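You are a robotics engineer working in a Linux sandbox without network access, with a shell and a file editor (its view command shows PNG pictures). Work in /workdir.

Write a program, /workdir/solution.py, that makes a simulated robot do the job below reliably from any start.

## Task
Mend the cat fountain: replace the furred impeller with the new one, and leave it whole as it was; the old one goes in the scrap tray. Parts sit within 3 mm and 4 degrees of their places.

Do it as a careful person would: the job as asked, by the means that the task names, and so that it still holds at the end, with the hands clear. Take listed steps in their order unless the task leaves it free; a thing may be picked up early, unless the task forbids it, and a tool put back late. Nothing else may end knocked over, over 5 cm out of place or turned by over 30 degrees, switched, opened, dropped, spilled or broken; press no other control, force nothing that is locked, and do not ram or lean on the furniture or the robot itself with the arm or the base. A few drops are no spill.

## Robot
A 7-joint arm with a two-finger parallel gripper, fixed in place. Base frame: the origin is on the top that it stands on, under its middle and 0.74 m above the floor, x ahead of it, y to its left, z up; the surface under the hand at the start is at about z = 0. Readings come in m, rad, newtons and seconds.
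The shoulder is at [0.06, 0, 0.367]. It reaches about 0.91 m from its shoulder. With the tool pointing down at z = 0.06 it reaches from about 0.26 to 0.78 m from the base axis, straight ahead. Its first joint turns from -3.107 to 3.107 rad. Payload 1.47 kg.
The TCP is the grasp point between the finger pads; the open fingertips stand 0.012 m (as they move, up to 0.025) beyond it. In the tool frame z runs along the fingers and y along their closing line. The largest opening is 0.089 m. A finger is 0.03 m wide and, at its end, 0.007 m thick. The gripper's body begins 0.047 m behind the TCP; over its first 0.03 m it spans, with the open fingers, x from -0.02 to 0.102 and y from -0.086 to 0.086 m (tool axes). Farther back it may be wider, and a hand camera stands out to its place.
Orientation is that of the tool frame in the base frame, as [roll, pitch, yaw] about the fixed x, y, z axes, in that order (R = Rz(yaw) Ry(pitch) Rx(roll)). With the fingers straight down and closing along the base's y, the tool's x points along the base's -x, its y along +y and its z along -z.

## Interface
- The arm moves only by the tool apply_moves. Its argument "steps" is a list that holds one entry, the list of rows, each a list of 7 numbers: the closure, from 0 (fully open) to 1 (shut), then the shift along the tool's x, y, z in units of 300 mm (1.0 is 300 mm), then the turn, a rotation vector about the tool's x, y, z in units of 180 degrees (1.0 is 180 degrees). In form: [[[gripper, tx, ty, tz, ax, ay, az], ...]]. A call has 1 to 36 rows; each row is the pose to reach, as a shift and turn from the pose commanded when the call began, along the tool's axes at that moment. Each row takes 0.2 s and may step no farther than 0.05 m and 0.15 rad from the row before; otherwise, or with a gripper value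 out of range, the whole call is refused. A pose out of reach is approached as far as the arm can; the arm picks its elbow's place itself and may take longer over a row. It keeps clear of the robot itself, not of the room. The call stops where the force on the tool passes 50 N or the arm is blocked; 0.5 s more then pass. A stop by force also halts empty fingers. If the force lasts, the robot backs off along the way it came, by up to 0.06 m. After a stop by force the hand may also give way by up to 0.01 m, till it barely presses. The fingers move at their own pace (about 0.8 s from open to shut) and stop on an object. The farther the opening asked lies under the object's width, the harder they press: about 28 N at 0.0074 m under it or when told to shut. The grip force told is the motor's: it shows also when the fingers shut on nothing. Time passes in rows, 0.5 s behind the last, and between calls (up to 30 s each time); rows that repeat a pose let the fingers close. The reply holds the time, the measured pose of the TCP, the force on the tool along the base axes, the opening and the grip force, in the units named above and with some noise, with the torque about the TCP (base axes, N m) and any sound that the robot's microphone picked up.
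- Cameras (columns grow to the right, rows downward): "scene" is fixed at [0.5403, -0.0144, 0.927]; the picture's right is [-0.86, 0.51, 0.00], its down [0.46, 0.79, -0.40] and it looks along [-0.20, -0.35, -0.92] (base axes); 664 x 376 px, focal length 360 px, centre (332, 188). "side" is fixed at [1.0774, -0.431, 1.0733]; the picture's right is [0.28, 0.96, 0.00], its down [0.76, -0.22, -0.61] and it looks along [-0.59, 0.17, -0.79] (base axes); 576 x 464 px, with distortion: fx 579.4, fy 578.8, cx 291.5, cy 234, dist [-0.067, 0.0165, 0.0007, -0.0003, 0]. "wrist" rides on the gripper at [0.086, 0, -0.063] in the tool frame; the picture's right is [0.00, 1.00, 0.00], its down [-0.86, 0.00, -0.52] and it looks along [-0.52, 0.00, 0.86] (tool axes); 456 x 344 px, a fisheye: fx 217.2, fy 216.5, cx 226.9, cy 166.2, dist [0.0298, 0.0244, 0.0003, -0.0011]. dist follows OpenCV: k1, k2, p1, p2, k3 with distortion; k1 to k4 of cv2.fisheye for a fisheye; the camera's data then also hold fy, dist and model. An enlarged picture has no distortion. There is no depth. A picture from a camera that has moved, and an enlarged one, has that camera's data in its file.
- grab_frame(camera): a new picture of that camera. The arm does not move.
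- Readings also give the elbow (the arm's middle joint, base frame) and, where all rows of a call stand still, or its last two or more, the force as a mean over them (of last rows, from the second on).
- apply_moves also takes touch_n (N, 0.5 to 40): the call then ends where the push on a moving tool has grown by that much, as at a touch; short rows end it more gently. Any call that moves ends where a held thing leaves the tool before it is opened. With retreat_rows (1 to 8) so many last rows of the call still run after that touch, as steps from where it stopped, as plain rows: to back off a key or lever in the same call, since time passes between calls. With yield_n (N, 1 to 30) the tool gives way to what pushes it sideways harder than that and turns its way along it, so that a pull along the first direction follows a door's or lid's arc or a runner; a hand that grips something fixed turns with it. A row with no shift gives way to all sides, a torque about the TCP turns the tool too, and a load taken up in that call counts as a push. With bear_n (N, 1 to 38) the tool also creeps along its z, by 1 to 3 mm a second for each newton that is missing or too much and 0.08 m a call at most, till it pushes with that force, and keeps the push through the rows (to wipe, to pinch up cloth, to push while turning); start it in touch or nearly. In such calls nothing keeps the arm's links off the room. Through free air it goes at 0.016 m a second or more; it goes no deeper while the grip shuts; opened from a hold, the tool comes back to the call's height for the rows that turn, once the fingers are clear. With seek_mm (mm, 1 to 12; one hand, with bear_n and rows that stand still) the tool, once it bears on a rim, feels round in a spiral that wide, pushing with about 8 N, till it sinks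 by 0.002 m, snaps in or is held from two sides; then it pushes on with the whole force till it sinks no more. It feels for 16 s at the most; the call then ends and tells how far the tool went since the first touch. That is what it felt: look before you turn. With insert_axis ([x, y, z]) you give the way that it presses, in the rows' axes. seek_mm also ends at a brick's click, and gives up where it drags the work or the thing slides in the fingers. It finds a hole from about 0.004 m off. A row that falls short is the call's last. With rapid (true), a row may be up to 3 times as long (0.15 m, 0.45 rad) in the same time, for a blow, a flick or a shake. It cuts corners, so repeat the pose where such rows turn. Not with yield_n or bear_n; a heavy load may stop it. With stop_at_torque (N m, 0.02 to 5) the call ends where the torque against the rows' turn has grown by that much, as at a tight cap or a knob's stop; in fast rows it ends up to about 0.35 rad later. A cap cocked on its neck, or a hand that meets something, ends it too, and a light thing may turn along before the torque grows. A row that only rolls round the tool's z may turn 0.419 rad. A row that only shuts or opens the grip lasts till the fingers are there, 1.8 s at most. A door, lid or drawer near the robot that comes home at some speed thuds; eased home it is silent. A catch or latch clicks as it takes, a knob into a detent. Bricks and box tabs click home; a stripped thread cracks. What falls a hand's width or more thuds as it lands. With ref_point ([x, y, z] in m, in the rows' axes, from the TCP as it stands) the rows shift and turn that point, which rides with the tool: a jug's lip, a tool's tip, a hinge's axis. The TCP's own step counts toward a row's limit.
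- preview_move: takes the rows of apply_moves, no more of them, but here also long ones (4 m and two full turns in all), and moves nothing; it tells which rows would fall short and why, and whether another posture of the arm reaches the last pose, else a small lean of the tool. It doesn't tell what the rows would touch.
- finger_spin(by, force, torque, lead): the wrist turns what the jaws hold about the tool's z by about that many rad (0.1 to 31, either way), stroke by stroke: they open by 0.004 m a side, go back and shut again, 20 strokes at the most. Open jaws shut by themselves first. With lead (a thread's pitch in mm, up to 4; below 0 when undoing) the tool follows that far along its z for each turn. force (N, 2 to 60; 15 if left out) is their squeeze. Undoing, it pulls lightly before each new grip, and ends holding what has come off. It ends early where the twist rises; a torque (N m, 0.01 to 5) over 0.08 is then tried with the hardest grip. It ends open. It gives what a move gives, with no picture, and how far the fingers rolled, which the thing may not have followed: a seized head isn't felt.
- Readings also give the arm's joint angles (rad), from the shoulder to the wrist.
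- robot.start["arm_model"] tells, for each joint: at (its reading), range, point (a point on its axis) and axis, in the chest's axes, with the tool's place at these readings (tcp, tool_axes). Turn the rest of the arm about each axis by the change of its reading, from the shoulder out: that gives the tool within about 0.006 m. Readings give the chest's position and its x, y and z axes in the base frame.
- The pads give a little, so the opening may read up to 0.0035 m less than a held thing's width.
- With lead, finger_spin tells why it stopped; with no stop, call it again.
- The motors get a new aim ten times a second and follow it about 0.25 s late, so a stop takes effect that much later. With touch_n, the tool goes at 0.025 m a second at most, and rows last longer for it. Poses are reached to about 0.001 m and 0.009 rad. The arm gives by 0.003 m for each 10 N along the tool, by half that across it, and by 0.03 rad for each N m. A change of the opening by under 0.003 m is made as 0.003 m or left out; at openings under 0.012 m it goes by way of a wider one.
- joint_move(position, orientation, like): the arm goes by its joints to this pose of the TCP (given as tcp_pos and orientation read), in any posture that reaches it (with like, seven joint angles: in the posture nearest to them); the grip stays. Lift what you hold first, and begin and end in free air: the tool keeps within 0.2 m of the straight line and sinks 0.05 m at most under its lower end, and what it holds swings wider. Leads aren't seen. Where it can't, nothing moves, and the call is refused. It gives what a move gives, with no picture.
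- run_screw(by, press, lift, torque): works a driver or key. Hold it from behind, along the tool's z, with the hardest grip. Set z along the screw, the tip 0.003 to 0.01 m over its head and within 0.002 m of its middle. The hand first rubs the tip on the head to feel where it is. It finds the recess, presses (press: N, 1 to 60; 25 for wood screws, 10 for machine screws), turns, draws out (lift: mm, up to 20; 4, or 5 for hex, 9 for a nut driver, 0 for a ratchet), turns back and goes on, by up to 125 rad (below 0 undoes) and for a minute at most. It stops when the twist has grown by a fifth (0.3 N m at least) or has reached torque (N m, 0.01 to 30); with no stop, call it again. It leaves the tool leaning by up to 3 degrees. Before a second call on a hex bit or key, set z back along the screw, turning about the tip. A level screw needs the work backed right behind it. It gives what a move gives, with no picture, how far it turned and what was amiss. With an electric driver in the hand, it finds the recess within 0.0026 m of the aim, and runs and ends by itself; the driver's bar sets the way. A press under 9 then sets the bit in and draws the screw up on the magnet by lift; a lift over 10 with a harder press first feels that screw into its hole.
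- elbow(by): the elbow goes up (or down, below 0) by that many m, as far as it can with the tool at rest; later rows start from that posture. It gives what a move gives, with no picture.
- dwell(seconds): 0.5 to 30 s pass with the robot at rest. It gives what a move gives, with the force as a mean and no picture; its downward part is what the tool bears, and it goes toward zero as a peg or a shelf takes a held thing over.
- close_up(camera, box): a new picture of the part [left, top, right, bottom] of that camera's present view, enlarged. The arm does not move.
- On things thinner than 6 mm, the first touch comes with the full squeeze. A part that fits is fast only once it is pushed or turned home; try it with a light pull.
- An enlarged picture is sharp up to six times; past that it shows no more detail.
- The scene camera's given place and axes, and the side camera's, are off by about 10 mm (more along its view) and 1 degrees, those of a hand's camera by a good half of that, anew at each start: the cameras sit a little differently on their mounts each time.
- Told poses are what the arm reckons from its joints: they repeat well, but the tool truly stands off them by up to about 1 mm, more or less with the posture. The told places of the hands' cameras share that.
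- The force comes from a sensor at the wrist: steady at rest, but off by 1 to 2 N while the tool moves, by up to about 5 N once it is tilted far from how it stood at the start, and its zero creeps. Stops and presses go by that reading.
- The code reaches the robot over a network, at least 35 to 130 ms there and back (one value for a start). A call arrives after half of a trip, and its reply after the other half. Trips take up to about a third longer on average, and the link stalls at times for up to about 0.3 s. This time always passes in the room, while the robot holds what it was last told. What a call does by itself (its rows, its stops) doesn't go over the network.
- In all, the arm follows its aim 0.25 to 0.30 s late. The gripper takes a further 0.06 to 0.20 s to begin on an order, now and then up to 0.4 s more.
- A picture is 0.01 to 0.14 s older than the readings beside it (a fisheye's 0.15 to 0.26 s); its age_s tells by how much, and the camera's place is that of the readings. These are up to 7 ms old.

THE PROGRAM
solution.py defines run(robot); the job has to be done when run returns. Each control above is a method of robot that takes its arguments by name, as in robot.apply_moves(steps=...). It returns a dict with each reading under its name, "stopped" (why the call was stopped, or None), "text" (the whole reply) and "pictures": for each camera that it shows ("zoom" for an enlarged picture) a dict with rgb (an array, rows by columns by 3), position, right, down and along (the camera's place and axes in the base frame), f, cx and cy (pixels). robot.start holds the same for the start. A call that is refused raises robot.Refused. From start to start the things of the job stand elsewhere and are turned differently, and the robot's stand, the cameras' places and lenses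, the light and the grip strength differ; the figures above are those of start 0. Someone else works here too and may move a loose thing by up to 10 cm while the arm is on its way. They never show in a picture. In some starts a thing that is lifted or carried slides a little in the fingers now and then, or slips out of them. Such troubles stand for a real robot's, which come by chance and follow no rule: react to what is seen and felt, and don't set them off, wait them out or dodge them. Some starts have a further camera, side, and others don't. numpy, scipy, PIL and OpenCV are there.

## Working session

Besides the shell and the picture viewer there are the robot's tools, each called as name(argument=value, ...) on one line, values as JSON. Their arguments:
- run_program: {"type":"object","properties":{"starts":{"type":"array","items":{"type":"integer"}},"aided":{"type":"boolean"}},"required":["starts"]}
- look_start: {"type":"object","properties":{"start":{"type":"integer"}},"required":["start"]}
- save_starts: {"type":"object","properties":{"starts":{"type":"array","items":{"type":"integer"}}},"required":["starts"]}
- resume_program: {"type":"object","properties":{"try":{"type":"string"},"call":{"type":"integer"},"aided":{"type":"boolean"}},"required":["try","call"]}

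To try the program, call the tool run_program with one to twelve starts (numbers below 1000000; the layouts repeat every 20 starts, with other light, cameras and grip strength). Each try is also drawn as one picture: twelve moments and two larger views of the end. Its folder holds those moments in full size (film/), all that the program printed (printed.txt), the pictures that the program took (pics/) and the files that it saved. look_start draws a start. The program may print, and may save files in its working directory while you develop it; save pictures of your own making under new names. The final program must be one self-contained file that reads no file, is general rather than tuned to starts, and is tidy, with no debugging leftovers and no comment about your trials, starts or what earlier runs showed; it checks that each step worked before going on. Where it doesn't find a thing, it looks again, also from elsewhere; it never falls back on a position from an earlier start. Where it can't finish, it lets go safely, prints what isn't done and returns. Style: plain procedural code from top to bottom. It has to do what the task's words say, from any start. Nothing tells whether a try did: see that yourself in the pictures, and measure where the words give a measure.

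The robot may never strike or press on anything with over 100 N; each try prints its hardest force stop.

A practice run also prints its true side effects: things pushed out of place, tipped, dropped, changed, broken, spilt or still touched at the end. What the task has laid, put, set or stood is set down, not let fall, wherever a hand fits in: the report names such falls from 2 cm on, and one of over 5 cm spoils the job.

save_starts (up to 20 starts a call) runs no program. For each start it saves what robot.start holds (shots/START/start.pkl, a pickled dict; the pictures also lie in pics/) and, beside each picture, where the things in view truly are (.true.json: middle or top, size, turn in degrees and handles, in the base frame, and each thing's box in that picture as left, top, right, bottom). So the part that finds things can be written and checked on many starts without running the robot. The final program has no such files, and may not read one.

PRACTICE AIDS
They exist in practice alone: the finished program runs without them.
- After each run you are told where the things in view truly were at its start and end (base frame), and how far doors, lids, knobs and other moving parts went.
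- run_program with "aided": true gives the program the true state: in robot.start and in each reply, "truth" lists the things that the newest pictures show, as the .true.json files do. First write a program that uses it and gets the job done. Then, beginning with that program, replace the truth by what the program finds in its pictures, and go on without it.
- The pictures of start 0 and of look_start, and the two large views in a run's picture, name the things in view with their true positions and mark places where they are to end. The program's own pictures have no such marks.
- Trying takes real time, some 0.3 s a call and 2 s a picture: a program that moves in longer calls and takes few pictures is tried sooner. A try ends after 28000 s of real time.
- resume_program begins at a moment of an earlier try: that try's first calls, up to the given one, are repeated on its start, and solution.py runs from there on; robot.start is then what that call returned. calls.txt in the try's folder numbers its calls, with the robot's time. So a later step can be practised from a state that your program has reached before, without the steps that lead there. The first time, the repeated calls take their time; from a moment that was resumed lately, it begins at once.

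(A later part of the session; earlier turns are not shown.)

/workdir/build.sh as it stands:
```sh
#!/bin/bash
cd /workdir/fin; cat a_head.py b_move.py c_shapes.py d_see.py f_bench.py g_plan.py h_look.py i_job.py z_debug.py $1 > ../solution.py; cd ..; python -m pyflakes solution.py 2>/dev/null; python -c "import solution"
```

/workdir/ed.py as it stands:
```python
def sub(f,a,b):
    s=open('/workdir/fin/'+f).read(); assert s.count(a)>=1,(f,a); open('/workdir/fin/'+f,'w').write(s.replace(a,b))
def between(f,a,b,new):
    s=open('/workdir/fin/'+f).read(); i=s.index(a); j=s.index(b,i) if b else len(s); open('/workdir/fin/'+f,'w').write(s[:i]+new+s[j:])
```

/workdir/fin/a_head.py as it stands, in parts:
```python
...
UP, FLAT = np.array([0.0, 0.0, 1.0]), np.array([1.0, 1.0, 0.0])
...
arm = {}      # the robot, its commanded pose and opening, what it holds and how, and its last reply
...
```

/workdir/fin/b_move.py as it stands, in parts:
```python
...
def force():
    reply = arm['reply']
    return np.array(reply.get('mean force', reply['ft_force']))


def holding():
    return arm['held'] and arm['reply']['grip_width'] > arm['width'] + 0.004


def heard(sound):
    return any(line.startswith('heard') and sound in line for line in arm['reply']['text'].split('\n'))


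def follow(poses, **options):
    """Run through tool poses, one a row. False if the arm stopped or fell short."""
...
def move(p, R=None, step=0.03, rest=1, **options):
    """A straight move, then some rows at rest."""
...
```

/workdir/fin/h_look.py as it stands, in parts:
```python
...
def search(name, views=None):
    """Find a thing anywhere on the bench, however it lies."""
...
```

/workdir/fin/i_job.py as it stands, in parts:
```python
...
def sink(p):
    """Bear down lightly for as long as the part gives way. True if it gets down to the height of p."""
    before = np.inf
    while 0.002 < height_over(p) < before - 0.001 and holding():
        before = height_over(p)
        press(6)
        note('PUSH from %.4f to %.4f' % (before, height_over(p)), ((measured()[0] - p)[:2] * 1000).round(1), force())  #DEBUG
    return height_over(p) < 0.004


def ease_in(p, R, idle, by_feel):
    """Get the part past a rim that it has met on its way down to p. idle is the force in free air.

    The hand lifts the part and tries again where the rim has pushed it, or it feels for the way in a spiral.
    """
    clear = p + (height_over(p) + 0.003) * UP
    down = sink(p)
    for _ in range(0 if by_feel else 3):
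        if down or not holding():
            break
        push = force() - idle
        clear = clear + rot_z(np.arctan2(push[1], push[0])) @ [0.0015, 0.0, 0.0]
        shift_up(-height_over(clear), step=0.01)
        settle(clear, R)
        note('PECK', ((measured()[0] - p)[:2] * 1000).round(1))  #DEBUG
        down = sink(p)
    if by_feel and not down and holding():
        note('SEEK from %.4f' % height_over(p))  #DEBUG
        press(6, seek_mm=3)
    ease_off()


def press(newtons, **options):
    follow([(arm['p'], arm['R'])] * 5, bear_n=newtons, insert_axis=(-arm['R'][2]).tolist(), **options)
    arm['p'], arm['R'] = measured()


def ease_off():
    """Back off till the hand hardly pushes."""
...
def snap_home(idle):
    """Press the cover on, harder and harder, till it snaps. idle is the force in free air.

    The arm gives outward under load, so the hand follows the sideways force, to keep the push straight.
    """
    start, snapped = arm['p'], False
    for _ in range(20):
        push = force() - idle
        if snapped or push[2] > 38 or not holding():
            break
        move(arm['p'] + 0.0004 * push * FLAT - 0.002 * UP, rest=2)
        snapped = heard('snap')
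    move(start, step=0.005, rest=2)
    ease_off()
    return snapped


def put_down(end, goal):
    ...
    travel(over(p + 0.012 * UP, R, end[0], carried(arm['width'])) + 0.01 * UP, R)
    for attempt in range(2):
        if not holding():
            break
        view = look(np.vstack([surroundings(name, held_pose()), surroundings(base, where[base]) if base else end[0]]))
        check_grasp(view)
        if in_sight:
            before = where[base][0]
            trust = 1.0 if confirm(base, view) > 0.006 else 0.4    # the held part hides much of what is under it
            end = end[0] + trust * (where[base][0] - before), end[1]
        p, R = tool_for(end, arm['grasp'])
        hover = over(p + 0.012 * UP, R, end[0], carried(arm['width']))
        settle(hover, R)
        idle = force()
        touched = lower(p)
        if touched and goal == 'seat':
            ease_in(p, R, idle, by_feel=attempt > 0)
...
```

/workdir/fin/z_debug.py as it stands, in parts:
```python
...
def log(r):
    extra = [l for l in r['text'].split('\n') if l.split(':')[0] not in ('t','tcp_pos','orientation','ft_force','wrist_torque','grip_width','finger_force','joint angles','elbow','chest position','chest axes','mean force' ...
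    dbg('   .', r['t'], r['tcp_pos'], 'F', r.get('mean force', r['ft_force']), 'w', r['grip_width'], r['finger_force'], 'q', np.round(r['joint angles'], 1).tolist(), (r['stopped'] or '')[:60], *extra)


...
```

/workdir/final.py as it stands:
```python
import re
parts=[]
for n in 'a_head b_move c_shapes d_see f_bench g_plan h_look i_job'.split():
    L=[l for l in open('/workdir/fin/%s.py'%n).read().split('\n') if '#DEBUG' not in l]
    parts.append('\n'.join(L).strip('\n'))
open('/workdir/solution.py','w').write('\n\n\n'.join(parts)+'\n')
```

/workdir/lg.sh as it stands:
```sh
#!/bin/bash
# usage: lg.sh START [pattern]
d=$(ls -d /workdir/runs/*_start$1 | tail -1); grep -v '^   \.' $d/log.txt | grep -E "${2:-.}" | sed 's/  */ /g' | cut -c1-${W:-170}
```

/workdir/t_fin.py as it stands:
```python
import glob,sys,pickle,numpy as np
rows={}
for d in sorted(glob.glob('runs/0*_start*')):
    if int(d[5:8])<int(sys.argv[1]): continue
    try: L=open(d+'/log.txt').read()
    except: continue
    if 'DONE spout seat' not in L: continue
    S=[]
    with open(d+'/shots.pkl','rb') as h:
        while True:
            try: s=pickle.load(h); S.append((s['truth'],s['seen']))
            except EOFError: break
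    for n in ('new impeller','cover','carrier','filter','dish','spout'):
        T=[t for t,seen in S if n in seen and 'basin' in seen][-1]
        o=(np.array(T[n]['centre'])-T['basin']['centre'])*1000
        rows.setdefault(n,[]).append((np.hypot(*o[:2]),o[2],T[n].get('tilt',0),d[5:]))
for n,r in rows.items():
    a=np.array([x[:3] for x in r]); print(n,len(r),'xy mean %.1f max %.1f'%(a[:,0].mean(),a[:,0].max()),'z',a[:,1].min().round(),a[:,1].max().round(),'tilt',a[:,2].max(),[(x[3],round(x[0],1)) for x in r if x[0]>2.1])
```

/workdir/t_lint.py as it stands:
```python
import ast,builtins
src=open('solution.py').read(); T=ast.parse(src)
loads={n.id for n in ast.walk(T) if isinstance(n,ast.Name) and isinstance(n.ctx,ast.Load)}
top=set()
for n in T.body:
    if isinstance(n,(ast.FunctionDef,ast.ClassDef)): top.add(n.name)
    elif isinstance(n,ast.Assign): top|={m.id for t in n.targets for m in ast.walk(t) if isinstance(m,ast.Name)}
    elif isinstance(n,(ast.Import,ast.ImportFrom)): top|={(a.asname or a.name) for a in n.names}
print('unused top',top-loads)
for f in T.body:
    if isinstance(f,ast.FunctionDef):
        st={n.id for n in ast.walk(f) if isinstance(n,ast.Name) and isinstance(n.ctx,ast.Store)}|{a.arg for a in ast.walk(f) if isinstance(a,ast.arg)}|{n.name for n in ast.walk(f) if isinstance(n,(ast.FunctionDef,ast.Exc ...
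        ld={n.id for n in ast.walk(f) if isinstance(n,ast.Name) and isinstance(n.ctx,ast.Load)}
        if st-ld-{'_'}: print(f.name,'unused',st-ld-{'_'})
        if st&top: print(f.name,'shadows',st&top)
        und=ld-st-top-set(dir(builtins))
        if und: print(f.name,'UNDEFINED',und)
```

View /workdir/runs/043_start390/film.png

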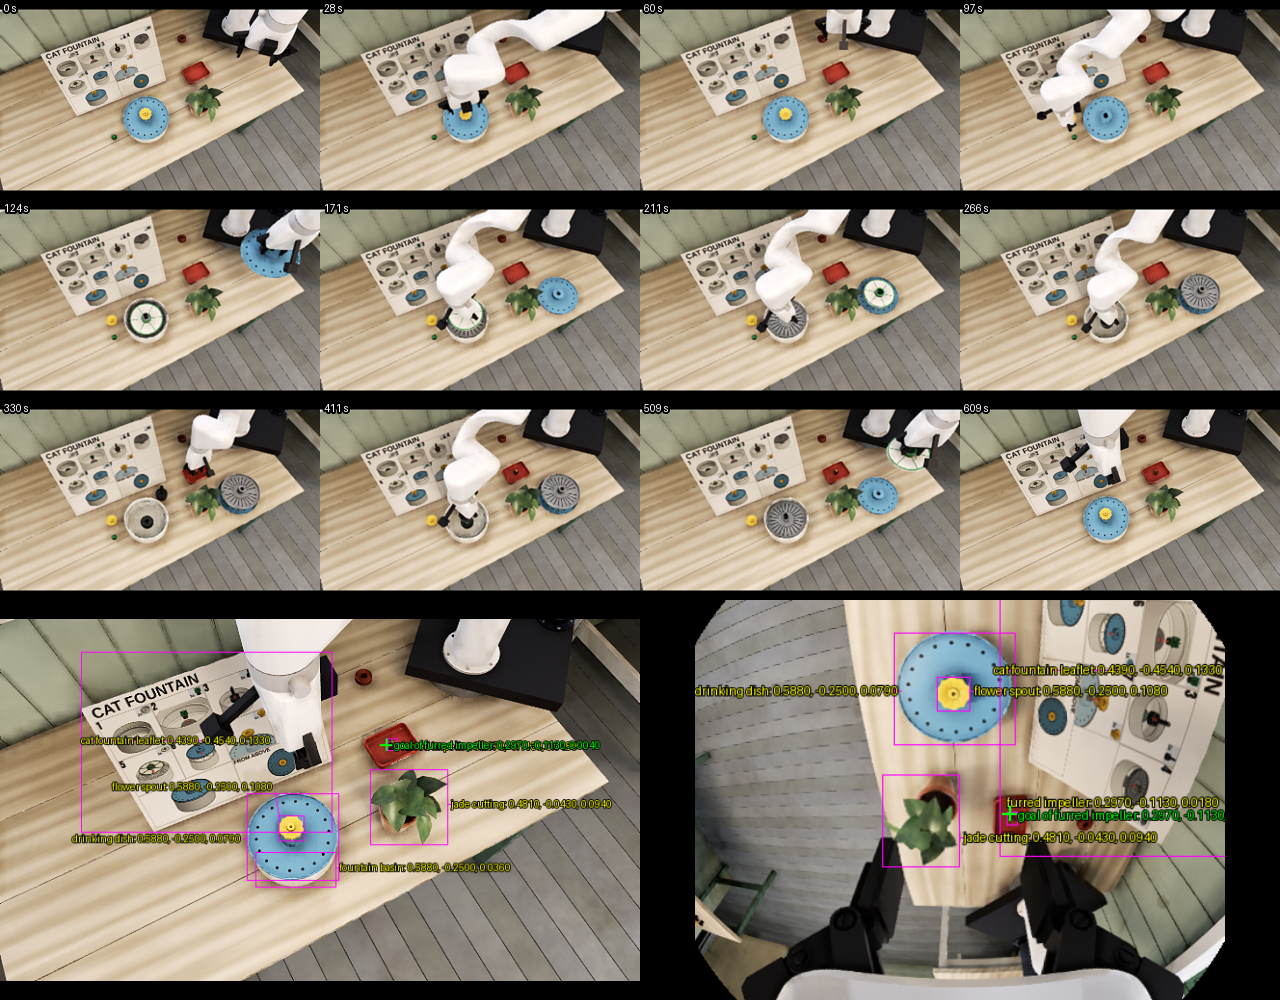

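```bash
cd /workdir && python - <<'EOF'
from ed import *
between('i_job.py', "    start, snapped = arm['p'], False", "    ease_off()\n    return snapped", '''    way, snapped = [], False
    while not snapped and len(way) < 20 and force()[2] - idle[2] < 38 and holding():
        way.append(arm['p'])
        move(arm['p'] + 0.0004 * (force() - idle) * FLAT - 0.002 * UP, rest=2)
        snapped = heard('snap')
    while way and force()[2] - idle[2] > 7:
        move(way.pop(), rest=2)
''')
sub('i_job.py', "> 0.006 else 0.4 ", "> 0.006 else 0.5 ")
sub('i_job.py', '''def press(newtons, **options):
    follow([(arm['p'], arm['R'])] * 5, bear_n=newtons, insert_axis''', '''def bear_down(**options):
    follow([(arm['p'], arm['R'])] * 5, bear_n=6, insert_axis''')
sub('i_job.py', "press(6, seek_mm=3)", "bear_down(seek_mm=3)")
sub('i_job.py', "press(6)", "bear_down()")
EOF
grep -n "press(" fin/*.py; ./build.sh; sed -n '/^def sink/,/^def put_down/p' fin/i_job.py
python - <<'EOF'
import glob,re,numpy as np
F=[]
for f in glob.glob('/workdir/runs/0*/log.txt'):
    L=[l for l in open(f).read().split('\n') if l.startswith('   .')]
    for i,l in enumerate(L):
        if 'snap' in l:
            g=lambda s:float(re.search(r'F \[(.*?)\]',s)[1].split(',')[2])
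            F.append((g(L[i-1]),g(l)))
F=np.array(F); print(len(F),'before',np.percentile(F[:,0],[0,2,50,98,100]),'after',np.percentile(F[:,1],[0,2,50,98,100]))
EOF
```

```text
fin/b_move.py:135:        with suppress(arm['robot'].Refused):
fin/b_move.py:152:        with suppress(arm['robot'].Refused):
fin/h_look.py:99:        with suppress(Again):
fin/i_job.py:268:                with suppress(Stuck):
fin/zz_torque.py:18:        press(5)
def sink(p):
    """Bear down lightly for as long as the part gives way. True if it gets down to the height of p."""
    before = np.inf
    while 0.002 < height_over(p) < before - 0.001 and holding():
        before = height_over(p)
        bear_down()
        note('PUSH from %.4f to %.4f' % (before, height_over(p)), ((measured()[0] - p)[:2] * 1000).round(1), force())  #DEBUG
    return height_over(p) < 0.004


def ease_in(p, R, idle, by_feel):
    """Get the part past a rim that it has met on its way down to p. idle is the force in free air.

    The hand lifts the part and tries again where the rim has pushed it, or it feels for the way in a spiral.
    """
    clear = p + (height_over(p) + 0.003) * UP
    down = sink(p)
    for _ in range(0 if by_feel else 3):
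        if down or not holding():
            break
        push = force() - idle
        clear = clear + rot_z(np.arctan2(push[1], push[0])) @ [0.0015, 0.0, 0.0]
        shift_up(-height_over(clear), step=0.01)
        settle(clear, R)
        note('PECK', ((measured()[0] - p)[:2] * 1000).round(1))  #DEBUG
        down = sink(p)
    if by_feel and not down and holding():
        note('SEEK from %.4f' % height_over(p))  #DEBUG
        bear_down(seek_mm=3)
    ease_off()


def bear_down(**options):
    follow([(arm['p'], arm['R'])] * 5, bear_n=6, insert_axis=(-arm['R'][2]).tolist(), **options)
    arm['p'], arm['R'] = measured()


def ease_off():
    """Back off till the hand hardly pushes."""
    for _ in range(8):
        push = force()
        if np.linalg.norm(push) < 2.5:
            break
        move(arm['p'] + push * [0.0001, 0.0001, 0.0003], rest=2)


def snap_home(idle):
    """Press the cover on, harder and harder, till it snaps. idle is the force in free air.

    The arm gives outward under load, so the hand follows the sideways force, to keep the push straight.
    """
    way, snapped = [], False
    while not snapped and len(way) < 20 and force()[2] - idle[2] < 38 and holding():
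        way.append(arm['p'])
        move(arm['p'] + 0.0004 * (force() - idle) * FLAT - 0.002 * UP, rest=2)
        snapped = heard('snap')
    while way and force()[2] - idle[2] > 7:
        move(way.pop(), rest=2)
    ease_off()
    return snapped


def put_down(end, goal):
168 before [-0.19    6.2768 12.7    19.1096 27.21  ] after [-1.2    11.822  18.645  25.4964 31.21  ]
```

run_program(starts=[382,384,385,388,391,394,396,399], aided=true)

```text
start 382: the program ran to its end; ended at 431 s after 308 calls; force stops 0; side effects: none; picture: runs/044_start382/film.png
truly, at the start (base frame, m): fountain basin middle [0.173, -0.491, 0.036], turned 59.0 degrees; new impeller middle [0.204, -0.655, 0.014], turned -109.0 degrees; drinking dish middle [0.173, -0.491, 0.079], turned 59.0 degrees; flower spout middle [0.173, -0.491, 0.108], turned 59.0 degrees; scrap tray inside top [0.08, -0.19, 0.004], turned -90.0 degrees; cat fountain leaflet middle [-0.121, -0.576, 0.133], turned 96.0 degrees; cedar ring middle [-0.12, -0.15, 0.008], turned 179.0 degrees
truly, at the end (base frame, m): fountain basin middle [0.173, -0.491, 0.036], turned 59.0 degrees; new impeller middle [0.172, -0.491, 0.028], turned -60.0 degrees; drinking dish middle [0.173, -0.491, 0.079], turned 59.0 degrees; flower spout middle [0.173, -0.491, 0.108], turned 59.0 degrees; furred impeller middle [0.078, -0.188, 0.018], turned 30.0 degrees; scrap tray inside top [0.08, -0.19, 0.004], turned -90.0 degrees; jade cutting middle [0.26, -0.27, 0.094], turned -73.0 degrees; cat fountain leaflet middle [-0.121, -0.576, 0.133], turned 96.0 degrees
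t 431 {'search': 2}

start 384: the program ran to its end; ended at 523 s after 321 calls; force stops 0; side effects: none; picture: runs/044_start384/film.png
truly, at the start (base frame, m): fountain basin middle [0.428, 0.099, 0.036], turned 13.0 degrees; new impeller middle [0.307, -0.094, 0.014], turned -26.0 degrees; drinking dish middle [0.428, 0.099, 0.079], turned 13.0 degrees; flower spout middle [0.428, 0.099, 0.108], turned 13.0 degrees; scrap tray inside top [0.76, 0.12, 0.004], turned 180.0 degrees; jade cutting middle [0.68, -0.06, 0.094], turned -163.0 degrees
truly, at the end (base frame, m): fountain basin middle [0.429, 0.099, 0.036], turned 13.0 degrees; new impeller middle [0.429, 0.099, 0.028], turned 14.0 degrees; drinking dish middle [0.429, 0.098, 0.079], turned 13.0 degrees; flower spout middle [0.429, 0.099, 0.108], turned 13.0 degrees; furred impeller middle [0.758, 0.119, 0.018], turned 90.0 degrees; scrap tray inside top [0.76, 0.12, 0.004], turned 180.0 degrees; cat fountain leaflet middle [0.448, 0.36, 0.133], turned -9.0 degrees
t 523 {'PUSH': 3, 'search': 2}

start 385: the program ran to its end; ended at 442 s after 316 calls; force stops 0; side effects: none; picture: runs/044_start385/film.png
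truly, at the start (base frame, m): fountain basin middle [0.175, -0.526, 0.036], turned 40.0 degrees; new impeller middle [0.258, -0.734, 0.014], turned 120.0 degrees; drinking dish middle [0.175, -0.526, 0.079], turned 40.0 degrees; flower spout middle [0.175, -0.526, 0.108], turned 40.0 degrees; scrap tray inside top [0.08, -0.19, 0.004], turned -90.0 degrees; jade cutting middle [0.26, -0.27, 0.094], turned -73.0 degrees; cat fountain leaflet middle [-0.185, -0.498, 0.133], turned 101.0 degrees
truly, at the end (base frame, m): fountain basin middle [0.175, -0.525, 0.036], turned 41.0 degrees; new impeller middle [0.175, -0.525, 0.028], turned 161.0 degrees; drinking dish middle [0.176, -0.525, 0.079], turned 40.0 degrees; flower spout middle [0.175, -0.526, 0.108], turned 39.0 degrees; furred impeller middle [0.079, -0.188, 0.018], turned 31.0 degrees; scrap tray inside top [0.08, -0.19, 0.004], turned -90.0 degrees; jade cutting middle [0.26, -0.27, 0.094], turned -73.0 degrees
t 442 {'PUSH': 1, 'search': 2}

start 388: the program ran to its end; ended at 491 s after 335 calls; force stops 0; side effects: none; picture: runs/044_start388/film.png
truly, at the start (base frame, m): fountain basin middle [0.121, -0.569, 0.036], turned 70.0 degrees; new impeller middle [0.333, -0.626, 0.014], turned -17.0 degrees; drinking dish middle [0.121, -0.569, 0.079], turned 70.0 degrees; flower spout middle [0.121, -0.569, 0.108], turned 70.0 degrees; scrap tray inside top [0.08, -0.19, 0.004], turned -90.0 degrees; jade cutting middle [0.26, -0.27, 0.094], turned -73.0 degrees; scrap tray middle [0.08, -0.19, 0.011], turned 90.0 degrees
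truly, at the end (base frame, m): fountain basin middle [0.121, -0.57, 0.036], turned 70.0 degrees; new impeller middle [0.121, -0.569, 0.028], turned -110.0 degrees; drinking dish middle [0.121, -0.57, 0.079], turned 70.0 degrees; flower spout middle [0.121, -0.57, 0.108], turned 70.0 degrees; furred impeller middle [0.079, -0.19, 0.018], turned 90.0 degrees; scrap tray inside top [0.08, -0.19, 0.004], turned -90.0 degrees; cat fountain leaflet middle [-0.141, -0.5, 0.133], turned 80.0 degrees
t 491 {'PUSH': 3, 'PECK': 1, 'search': 2}

start 391: the program ran to its end; ended at 503 s after 340 calls; force stops 0; side effects: none; picture: runs/044_start391/film.png
truly, at the start (base frame, m): fountain basin middle [0.408, -0.346, 0.036], turned 120.0 degrees; new impeller middle [0.651, -0.251, 0.014], turned -162.0 degrees; drinking dish middle [0.408, -0.346, 0.079], turned 120.0 degrees; flower spout middle [0.408, -0.346, 0.108], turned 120.0 degrees; scrap tray inside top [0.191, -0.148, 0.004], turned -45.0 degrees; cat fountain leaflet middle [0.168, -0.481, 0.133], turned 131.0 degrees; scrap tray middle [0.191, -0.148, 0.011], turned 135.0 degrees; jade cutting middle [0.375, -0.078, 0.094], turned -27.0 degrees; cedar ring middle [0.021, -0.262, 0.008], turned -136.0 degrees
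truly, at the end (base frame, m): fountain basin middle [0.406, -0.347, 0.036], turned 120.0 degrees; new impeller middle [0.407, -0.347, 0.028], turned -122.0 degrees; drinking dish middle [0.407, -0.348, 0.079], turned 119.0 degrees; flower spout middle [0.407, -0.347, 0.108], turned 122.0 degrees; furred impeller middle [0.208, -0.165, 0.018], turned 134.0 degrees; scrap tray inside top [0.191, -0.148, 0.004], turned -45.0 degrees; cat fountain leaflet middle [0.168, -0.481, 0.133], turned 131.0 degrees; jade cutting middle [0.375, -0.078, 0.094], turned -27.0 degrees
t 503 {'PUSH': 7, 'search': 2}

start 394: the program ran to its end; ended at 548 s after 323 calls; force stops 0; side effects: none; picture: runs/044_start394/film.png
truly, at the start (base frame, m): fountain basin middle [0.343, 0.352, 0.036], turned 111.0 degrees; new impeller middle [0.156, 0.472, 0.014], turned -159.0 degrees; drinking dish middle [0.343, 0.352, 0.079], turned 111.0 degrees; flower spout middle [0.343, 0.352, 0.108], turned 111.0 degrees; scrap tray inside top [0.18, 0.66, 0.004], turned -90.0 degrees; cat fountain leaflet middle [-0.003, 0.442, 0.133], turned 93.0 degrees; cedar ring middle [-0.02, 0.7, 0.008], turned 179.0 degrees; scrap tray middle [0.18, 0.66, 0.011], turned 90.0 degrees
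truly, at the end (base frame, m): fountain basin middle [0.344, 0.351, 0.036], turned 111.0 degrees; new impeller middle [0.343, 0.35, 0.028], turned -129.0 degrees; drinking dish middle [0.344, 0.35, 0.079], turned 111.0 degrees; flower spout middle [0.344, 0.351, 0.108], turned 111.0 degrees; furred impeller middle [0.181, 0.661, 0.018], turned -120.0 degrees; scrap tray inside top [0.18, 0.66, 0.004], turned -90.0 degrees; jade cutting middle [0.36, 0.58, 0.094], turned -73.0 degrees
t 548 {'PUSH': 1, 'search': 2}

start 396: the program ran to its end; ended at 465 s after 319 calls; force stops 0; side effects: none; picture: runs/044_start396/film.png
truly, at the start (base frame, m): fountain basin middle [0.417, -0.438, 0.036], turned 136.0 degrees; new impeller middle [0.436, -0.596, 0.014], turned 157.0 degrees; drinking dish middle [0.417, -0.438, 0.079], turned 136.0 degrees; flower spout middle [0.417, -0.438, 0.108], turned 136.0 degrees; scrap tray inside top [0.085, -0.325, 0.004], turned -45.0 degrees; jade cutting middle [0.269, -0.255, 0.094], turned -27.0 degrees; scrap tray middle [0.085, -0.325, 0.011], turned 135.0 degrees; cat fountain leaflet middle [0.228, -0.72, 0.133], turned 115.0 degrees
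truly, at the end (base frame, m): fountain basin middle [0.416, -0.439, 0.036], turned 136.0 degrees; new impeller middle [0.416, -0.439, 0.028], turned -164.0 degrees; drinking dish middle [0.417, -0.439, 0.079], turned 137.0 degrees; flower spout middle [0.416, -0.439, 0.108], turned 136.0 degrees; furred impeller middle [0.084, -0.326, 0.018], turned 45.0 degrees; scrap tray inside top [0.085, -0.325, 0.004], turned -45.0 degrees; jade cutting middle [0.269, -0.255, 0.094], turned -27.0 degrees
t 465 {'PUSH': 1, 'search': 2}

start 399: the program ran to its end; ended at 564 s after 367 calls; force stops 0; side effects: none; picture: runs/044_start399/film.png
truly, at the start (base frame, m): fountain basin middle [0.448, 0.097, 0.036], turned -1.0 degrees; new impeller middle [0.227, -0.084, 0.014], turned -108.0 degrees; drinking dish middle [0.448, 0.097, 0.079], turned -1.0 degrees; flower spout middle [0.448, 0.097, 0.108], turned -1.0 degrees; scrap tray inside top [0.76, 0.12, 0.004], turned -180.0 degrees; cat fountain leaflet middle [0.479, 0.398, 0.133], turned 7.0 degrees
truly, at the end (base frame, m): fountain basin middle [0.449, 0.096, 0.036], turned -1.0 degrees; new impeller middle [0.448, 0.096, 0.028], turned -61.0 degrees; drinking dish middle [0.448, 0.096, 0.079], turned -1.0 degrees; flower spout middle [0.449, 0.096, 0.108], turned -1.0 degrees; furred impeller middle [0.758, 0.121, 0.018], turned 91.0 degrees; scrap tray inside top [0.76, 0.12, 0.004], turned -180.0 degrees; cat fountain leaflet middle [0.479, 0.398, 0.133], turned 7.0 degrees; jade cutting middle [0.68, -0.06, 0.094], turned -162.0 degrees
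t 564 {'AGAIN': 2, 'PUSH': 4, 'left the tool': 2, 'search': 4}
```

```bash
cd /workdir && for d in runs/044_*; do echo "$d: $(sed -n '/SET cover seat/,/DONE cover seat/p' $d/log.txt | grep '^   \.' | sed 's/.*F \[//; s/\] w/ /; s/,//g' | awk '{printf "%.0f/%.0f%s ", $3, sqrt($1*$1+$2*$2), (/snap/?"*":"")}')"; done; python t_fin.py 44; python - <<'EOF'
import glob,re
for f in sorted(glob.glob('/workdir/runs/0*/log.txt')):
    A=open(f).read().split('\n')
    for i,l in enumerate(A):
        if 'snap' in l and l.startswith('   .'):
            z=float(re.search(r'F \[(.*?)\]',l)[1].split(',')[2])
            if z<11.5:
                print(f); print('\n'.join(re.sub(r'q \[.*?\]','',' '.join(x.split()))[:150] for x in A[i-4:i+3]))
EOF
W=150 ./lg.sh 399 | grep -B2 -A3 AGAIN | grep -v travel
```

```text
runs/044_start382: 3/1 7/2 11/2 13/3* 10/4 5/1 1/2 -0/1 -1/0 -1/0 
runs/044_start384: 5/1 11/3 12/2 17/3* 12/2 8/3 3/1 0/0 0/0 -0/0 0/0 
runs/044_start385: 4/2 8/3 11/4 13/3 14/3* 12/3 9/4 7/5 2/1 1/1 0/1 1/1 
runs/044_start388: 3/2 7/3 9/3 12/3 15/3 16/3 19/3 21/3* 20/6 16/3 15/5 12/5 9/4 5/2 2/1 0/0 -0/1 0/0 
runs/044_start391: 4/1 8/2 12/2 15/3 17/3* 13/2 10/2 7/2 2/2 0/4 1/4 1/2 0/0 0/0 0/0 
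runs/044_start394: 5/3 9/3 13/3 15/3* 11/2 7/2 3/1 0/0 0/0 0/0 0/0 
runs/044_start396: 4/2 7/2 10/3 13/3 15/3 17/3 19/2* 17/3 15/5 11/3 8/2 5/2 2/1 1/0 0/0 0/0 
runs/044_start399: 5/1 9/2 12/3 16/3 19/3 21/3* 19/4 16/4 11/3 8/3 3/1 0/0 -0/0 -0/1 0/0 
new impeller 8 xy mean 0.7 max 1.4 z -8.0 -8.0 tilt 0.0 []
cover 8 xy mean 0.0 max 0.0 z 28.0 28.0 tilt 0.0 []
carrier 8 xy mean 1.0 max 1.4 z 29.0 29.0 tilt 0.0 []
filter 8 xy mean 0.9 max 1.4 z 28.0 28.0 tilt 0.0 []
dish 8 xy mean 0.8 max 1.4 z 43.0 43.0 tilt 0.0 []
spout 8 xy mean 0.2 max 1.0 z 72.0 72.0 tilt 0.0 []
/workdir/runs/008_start10/log.txt
. 184.4 [0.5911, -0.2492, 0.1675] F [0.1, 0.1, -0.3] w 0.0156 27.9 
. 186.2 [0.5909, -0.2505, 0.1521] F [-0.1, -0.2, -0.2] w 0.0156 28.1 
[186.2] INHAND cover off mm [ 0.7 0.7 -0.2] tilt 0 yaw -0.0 w 0.0156
. 187.3 [0.591, -0.2503, 0.152] F [-0.09, -0.17, -0.19] w 0.0156 27.9 
. 190.8 [0.5899, -0.2496, 0.0868] F [0.5, 0.3, -1.2] w 0.0156 27.3  stopped in row 4: the force on the tool changed by as much as was asked; the comma
[190.8] SET cover height over seat 0.0000
. 192.0 [0.5899, -0.2496, 0.0868] F [-0.28, 0.35, -0.12] w 0.0156 28.2 
[419.5 #54] confirm filter sup 0.89 moved [ 0.3 0.6 -0.1] ERR [-0.7 -0.1 -0.1] yaw 1 tilt 0/0
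[425.8 #54] AGAIN filter seat filter
--
[446.8 #60] confirm filter sup 0.89 moved [ 0.6 0.3 -0.1] ERR [-1.4 -0.2 -0.1] yaw 1 tilt 0/0
[452.6 #60] AGAIN filter seat filter
```

```bash
cd /workdir && cp -r fin fin_bak9 && python final.py && python t_lint.py; python -c "import solution"; md5sum solution.py; diff solution_v3.py.txt solution.py; grep -n -i "debug\|truth\|note(\|open(" solution.py; awk 'length>120' solution.py | wc -l
```

```text
unused top {'run'}
aa5a51cdcef070d6bbed295470a62fb1  solution.py
1268c1268
<         if support > 0.45 and apart(riser[0], seat_of('riser')) < 0.0018:
---
>         if support > 0.45:
1396c1396
<         press(6)
---
>         bear_down()
1416c1416
<         press(6, seek_mm=3)
---
>         bear_down(seek_mm=3)
1420,1421c1420,1421
< def press(newtons, **options):
<     follow([(arm['p'], arm['R'])] * 5, bear_n=newtons, insert_axis=(-arm['R'][2]).tolist(), **options)
---
> def bear_down(**options):
>     follow([(arm['p'], arm['R'])] * 5, bear_n=6, insert_axis=(-arm['R'][2]).tolist(), **options)
1434,1440c1434,1445
< def snap_home():
<     """Press the cover on, harder and harder, till it snaps."""
<     for newtons in (8, 14, 20, 26, 32, 38):
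<         press(newtons)
<         if heard('snap'):
<             ease_off()
<             return True
---
> def snap_home(idle):
>     """Press the cover on, harder and harder, till it snaps. idle is the force in free air.
> 
>     The arm gives outward under load, so the hand follows the sideways force, to keep the push straight.
>     """
>     way, snapped = [], False
>     while not snapped and len(way) < 20 and force()[2] - idle[2] < 38 and holding():
>         way.append(arm['p'])
>         move(arm['p'] + 0.0004 * (force() - idle) * FLAT - 0.002 * UP, rest=2)
>         snapped = heard('snap')
>     while way and force()[2] - idle[2] > 7:
>         move(way.pop(), rest=2)
1442c1447
<     return False
---
>     return snapped
1458,1460c1463,1465
<             offset = end[0] - where[base][0]
<             confirm(base, view)
<             end = where[base][0] + offset, end[1]
---
>             before = where[base][0]
>             trust = 1.0 if confirm(base, view) > 0.006 else 0.5    # the held part hides much of what is under it
>             end = end[0] + trust * (where[base][0] - before), end[1]
1469c1474
<         if down and holding() and ((name, goal) != ('cover', 'seat') or snap_home()):
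---
>         if down and holding() and ((name, goal) != ('cover', 'seat') or snap_home(idle)):
1501,1503c1506,1509
<     """Whether the pattern of a seated part is turned otherwise than the fountain had it at first."""
<     fold = PARTS[name]['fold']
<     return name in seated and fold and abs(wrap(heading(where[name][1]) - world['yaw'][name], 2 * np.pi / fold)) > 0.05
---
>     """Whether a seated part is off the pump's axis, or its pattern turned otherwise than the fountain had it."""
>     (foot, R), fold = where[name], PARTS[name]['fold']
>     turn = wrap(heading(R) - world['yaw'][name], 2 * np.pi / fold) if fold else 0.0
>     return abs(turn) > 0.05 or apart(foot, where['pump'][0]) > 0.0018
0
```

run_program(starts=[7000,7001,7002,7003,7004,7005,7006,7007,7008,7009], aided=false)

```text
start 7000: the program ran to its end; ended at 454 s after 314 calls; force stops 0; side effects: none; picture: runs/045_start7000/film.png
truly, at the start (base frame, m): fountain basin middle [0.496, -0.318, 0.036], turned 74.0 degrees; new impeller middle [0.636, -0.213, 0.014], turned 44.0 degrees; drinking dish middle [0.496, -0.318, 0.079], turned 74.0 degrees; flower spout middle [0.496, -0.318, 0.108], turned 74.0 degrees; scrap tray inside top [0.226, -0.113, 0.004], turned -45.0 degrees; jade cutting middle [0.41, -0.043, 0.094], turned -27.0 degrees; scrap tray middle [0.226, -0.113, 0.011], turned 135.0 degrees
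truly, at the end (base frame, m): fountain basin middle [0.496, -0.318, 0.036], turned 74.0 degrees; new impeller middle [0.497, -0.317, 0.028], turned 74.0 degrees; drinking dish middle [0.496, -0.318, 0.079], turned 74.0 degrees; flower spout middle [0.497, -0.318, 0.108], turned 73.0 degrees; furred impeller middle [0.244, -0.132, 0.018], turned 74.0 degrees; scrap tray inside top [0.226, -0.113, 0.004], turned -45.0 degrees; cat fountain leaflet middle [0.297, -0.47, 0.133], turned 132.0 degrees

start 7001: the program ran to its end; ended at 511 s after 363 calls; force stops 0; side effects: none; picture: runs/045_start7001/film.png
truly, at the start (base frame, m): fountain basin middle [0.462, -0.353, 0.036], turned 130.0 degrees; new impeller middle [0.581, -0.535, 0.014], turned 120.0 degrees; drinking dish middle [0.462, -0.353, 0.079], turned 130.0 degrees; flower spout middle [0.462, -0.353, 0.108], turned 130.0 degrees; scrap tray inside top [0.191, -0.219, 0.004], turned -45.0 degrees; jade cutting middle [0.375, -0.149, 0.094], turned -27.0 degrees
truly, at the end (base frame, m): fountain basin middle [0.462, -0.353, 0.036], turned 130.0 degrees; new impeller middle [0.462, -0.354, 0.028], turned -171.0 degrees; drinking dish middle [0.462, -0.354, 0.079], turned 130.0 degrees; flower spout middle [0.462, -0.354, 0.108], turned 131.0 degrees; furred impeller middle [0.192, -0.219, 0.018], turned 45.0 degrees; scrap tray inside top [0.191, -0.219, 0.004], turned -45.0 degrees; jade cutting middle [0.375, -0.149, 0.094], turned -27.0 degrees

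start 7002: the program ran to its end; ended at 455 s after 319 calls; force stops 0; side effects: none; picture: runs/045_start7002/film.png
truly, at the start (base frame, m): fountain basin middle [0.173, -0.491, 0.036], turned 59.0 degrees; new impeller middle [0.204, -0.655, 0.014], turned -109.0 degrees; drinking dish middle [0.173, -0.491, 0.079], turned 59.0 degrees; flower spout middle [0.173, -0.491, 0.108], turned 59.0 degrees; scrap tray inside top [0.08, -0.19, 0.004], turned -90.0 degrees; jade cutting middle [0.26, -0.27, 0.094], turned -73.0 degrees; scrap tray middle [0.08, -0.19, 0.011], turned 90.0 degrees
truly, at the end (base frame, m): fountain basin middle [0.173, -0.491, 0.036], turned 59.0 degrees; new impeller middle [0.173, -0.491, 0.028], turned -61.0 degrees; drinking dish middle [0.173, -0.491, 0.079], turned 59.0 degrees; flower spout middle [0.173, -0.491, 0.108], turned 59.0 degrees; furred impeller middle [0.079, -0.187, 0.018], turned 30.0 degrees; scrap tray inside top [0.08, -0.19, 0.004], turned -90.0 degrees; jade cutting middle [0.26, -0.27, 0.094], turned -73.0 degrees; cat fountain leaflet middle [-0.121, -0.576, 0.133], turned 96.0 degrees

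start 7003: the program ran to its end; ended at 451 s after 318 calls; force stops 0; side effects: none; picture: runs/045_start7003/film.png
truly, at the start (base frame, m): fountain basin middle [0.485, -0.378, 0.036], turned -172.0 degrees; new impeller middle [0.58, -0.578, 0.014], turned -168.0 degrees; drinking dish middle [0.485, -0.378, 0.079], turned -172.0 degrees; flower spout middle [0.485, -0.378, 0.108], turned -172.0 degrees; scrap tray inside top [0.191, -0.148, 0.004], turned -45.0 degrees; jade cutting middle [0.375, -0.078, 0.094], turned -27.0 degrees; cat fountain leaflet middle [0.206, -0.455, 0.133], turned 137.0 degrees; scrap tray middle [0.191, -0.148, 0.011], turned 135.0 degrees
truly, at the end (base frame, m): fountain basin middle [0.486, -0.378, 0.036], turned -172.0 degrees; new impeller middle [0.486, -0.378, 0.028], turned -113.0 degrees; drinking dish middle [0.487, -0.379, 0.079], turned -173.0 degrees; flower spout middle [0.486, -0.378, 0.108], turned -173.0 degrees; furred impeller middle [0.208, -0.164, 0.018], turned -166.0 degrees; scrap tray inside top [0.191, -0.148, 0.004], turned -45.0 degrees; cat fountain leaflet middle [0.206, -0.455, 0.133], turned 137.0 degrees

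start 7004: the program ran to its end; ended at 508 s after 326 calls; force stops 0; side effects: none; picture: runs/045_start7004/film.png
truly, at the start (base frame, m): fountain basin middle [0.428, 0.099, 0.036], turned 13.0 degrees; new impeller middle [0.307, -0.094, 0.014], turned -26.0 degrees; drinking dish middle [0.428, 0.099, 0.079], turned 13.0 degrees; flower spout middle [0.428, 0.099, 0.108], turned 13.0 degrees; scrap tray inside top [0.76, 0.12, 0.004], turned 180.0 degrees; cat fountain leaflet middle [0.448, 0.36, 0.133], turned -9.0 degrees; jade cutting middle [0.68, -0.06, 0.094], turned -163.0 degrees
truly, at the end (base frame, m): fountain basin middle [0.428, 0.1, 0.036], turned 13.0 degrees; new impeller middle [0.429, 0.1, 0.028], turned 14.0 degrees; drinking dish middle [0.428, 0.1, 0.079], turned 13.0 degrees; flower spout middle [0.429, 0.1, 0.108], turned 13.0 degrees; furred impeller middle [0.76, 0.121, 0.018], turned 90.0 degrees; scrap tray inside top [0.76, 0.12, 0.004], turned 180.0 degrees; cat fountain leaflet middle [0.448, 0.36, 0.133], turned -9.0 degrees

start 7005: the program ran to its end; ended at 478 s after 340 calls; force stops 0; side effects: none; picture: runs/045_start7005/film.png
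truly, at the start (base frame, m): fountain basin middle [0.175, -0.526, 0.036], turned 40.0 degrees; new impeller middle [0.258, -0.734, 0.014], turned 120.0 degrees; drinking dish middle [0.175, -0.526, 0.079], turned 40.0 degrees; flower spout middle [0.175, -0.526, 0.108], turned 40.0 degrees; scrap tray inside top [0.08, -0.19, 0.004], turned -90.0 degrees; jade cutting middle [0.26, -0.27, 0.094], turned -73.0 degrees; scrap tray middle [0.08, -0.19, 0.011], turned 90.0 degrees
truly, at the end (base frame, m): fountain basin middle [0.172, -0.526, 0.036], turned 40.0 degrees; new impeller middle [0.173, -0.526, 0.028], turned 161.0 degrees; drinking dish middle [0.172, -0.526, 0.079], turned 40.0 degrees; flower spout middle [0.172, -0.527, 0.108], turned 40.0 degrees; furred impeller middle [0.079, -0.189, 0.018], turned 27.0 degrees; scrap tray inside top [0.08, -0.19, 0.004], turned -90.0 degrees; jade cutting middle [0.26, -0.27, 0.094], turned -73.0 degrees

start 7006: the program ran to its end; ended at 477 s after 327 calls; force stops 0; side effects: none; picture: runs/045_start7006/film.png
truly, at the start (base frame, m): fountain basin middle [0.443, -0.317, 0.036], turned 147.0 degrees; new impeller middle [0.613, -0.142, 0.014], turned 110.0 degrees; drinking dish middle [0.443, -0.317, 0.079], turned 147.0 degrees; flower spout middle [0.443, -0.317, 0.108], turned 147.0 degrees; scrap tray inside top [0.191, -0.078, 0.004], turned -45.0 degrees; jade cutting middle [0.375, -0.007, 0.094], turned -27.0 degrees; scrap tray middle [0.191, -0.078, 0.011], turned 135.0 degrees
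truly, at the end (base frame, m): fountain basin middle [0.443, -0.318, 0.036], turned 147.0 degrees; new impeller middle [0.443, -0.317, 0.028], turned 147.0 degrees; drinking dish middle [0.443, -0.318, 0.079], turned 148.0 degrees; flower spout middle [0.444, -0.318, 0.108], turned 147.0 degrees; furred impeller middle [0.208, -0.094, 0.018], turned 134.0 degrees; scrap tray inside top [0.191, -0.078, 0.004], turned -45.0 degrees; cat fountain leaflet middle [0.267, -0.481, 0.133], turned 133.0 degrees

start 7007: the program ran to its end; ended at 492 s after 342 calls; force stops 0; side effects: none; picture: runs/045_start7007/film.png
truly, at the start (base frame, m): fountain basin middle [0.363, 0.381, 0.036], turned -146.0 degrees; new impeller middle [0.414, 0.701, 0.014], turned -163.0 degrees; drinking dish middle [0.363, 0.381, 0.079], turned -146.0 degrees; flower spout middle [0.363, 0.381, 0.108], turned -146.0 degrees; scrap tray inside top [0.184, 0.156, 0.004], turned 45.0 degrees; cat fountain leaflet middle [0.541, 0.111, 0.133], turned -133.0 degrees
truly, at the end (base frame, m): fountain basin middle [0.364, 0.379, 0.036], turned -146.0 degrees; new impeller middle [0.365, 0.379, 0.028], turned 153.0 degrees; drinking dish middle [0.364, 0.379, 0.079], turned -146.0 degrees; flower spout middle [0.365, 0.38, 0.108], turned -146.0 degrees; furred impeller middle [0.199, 0.17, 0.018], turned -136.0 degrees; scrap tray inside top [0.184, 0.156, 0.004], turned 45.0 degrees; jade cutting middle [0.114, 0.339, 0.094], turned 62.0 degrees

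start 7008: the program ran to its end; ended at 484 s after 324 calls; force stops 0; side effects: none; picture: runs/045_start7008/film.png
truly, at the start (base frame, m): fountain basin middle [0.121, -0.569, 0.036], turned 70.0 degrees; new impeller middle [0.333, -0.626, 0.014], turned -17.0 degrees; drinking dish middle [0.121, -0.569, 0.079], turned 70.0 degrees; flower spout middle [0.121, -0.569, 0.108], turned 70.0 degrees; scrap tray inside top [0.08, -0.19, 0.004], turned -90.0 degrees; cat fountain leaflet middle [-0.141, -0.5, 0.133], turned 80.0 degrees; cedar ring middle [-0.12, -0.15, 0.008], turned 179.0 degrees; scrap tray middle [0.08, -0.19, 0.011], turned 90.0 degrees
truly, at the end (base frame, m): fountain basin middle [0.12, -0.57, 0.036], turned 70.0 degrees; new impeller middle [0.12, -0.57, 0.028], turned -110.0 degrees; drinking dish middle [0.12, -0.571, 0.079], turned 70.0 degrees; flower spout middle [0.12, -0.57, 0.108], turned 70.0 degrees; furred impeller middle [0.079, -0.192, 0.018], turned 99.0 degrees; scrap tray inside top [0.08, -0.19, 0.004], turned -90.0 degrees; cat fountain leaflet middle [-0.141, -0.5, 0.133], turned 80.0 degrees

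start 7009: the program ran to its end; ended at 500 s after 331 calls; force stops 0; side effects: none; picture: runs/045_start7009/film.png
truly, at the start (base frame, m): fountain basin middle [0.363, -0.611, 0.036], turned 154.0 degrees; new impeller middle [0.377, -0.339, 0.014], turned -35.0 degrees; drinking dish middle [0.363, -0.611, 0.079], turned 154.0 degrees; flower spout middle [0.363, -0.611, 0.108], turned 154.0 degrees; scrap tray inside top [0.085, -0.325, 0.004], turned -45.0 degrees; cedar ring middle [-0.085, -0.438, 0.008], turned -136.0 degrees; cat fountain leaflet middle [0.113, -0.711, 0.133], turned 140.0 degrees; scrap tray middle [0.085, -0.325, 0.011], turned 135.0 degrees
truly, at the end (base frame, m): fountain basin middle [0.362, -0.612, 0.036], turned 154.0 degrees; new impeller middle [0.361, -0.612, 0.028], turned -146.0 degrees; drinking dish middle [0.361, -0.612, 0.079], turned 154.0 degrees; flower spout middle [0.362, -0.611, 0.108], turned 155.0 degrees; furred impeller middle [0.085, -0.325, 0.018], turned 106.0 degrees; scrap tray inside top [0.085, -0.325, 0.004], turned -45.0 degrees; jade cutting middle [0.269, -0.255, 0.094], turned -27.0 degrees; cat fountain leaflet middle [0.113, -0.711, 0.133], turned 140.0 degrees
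```

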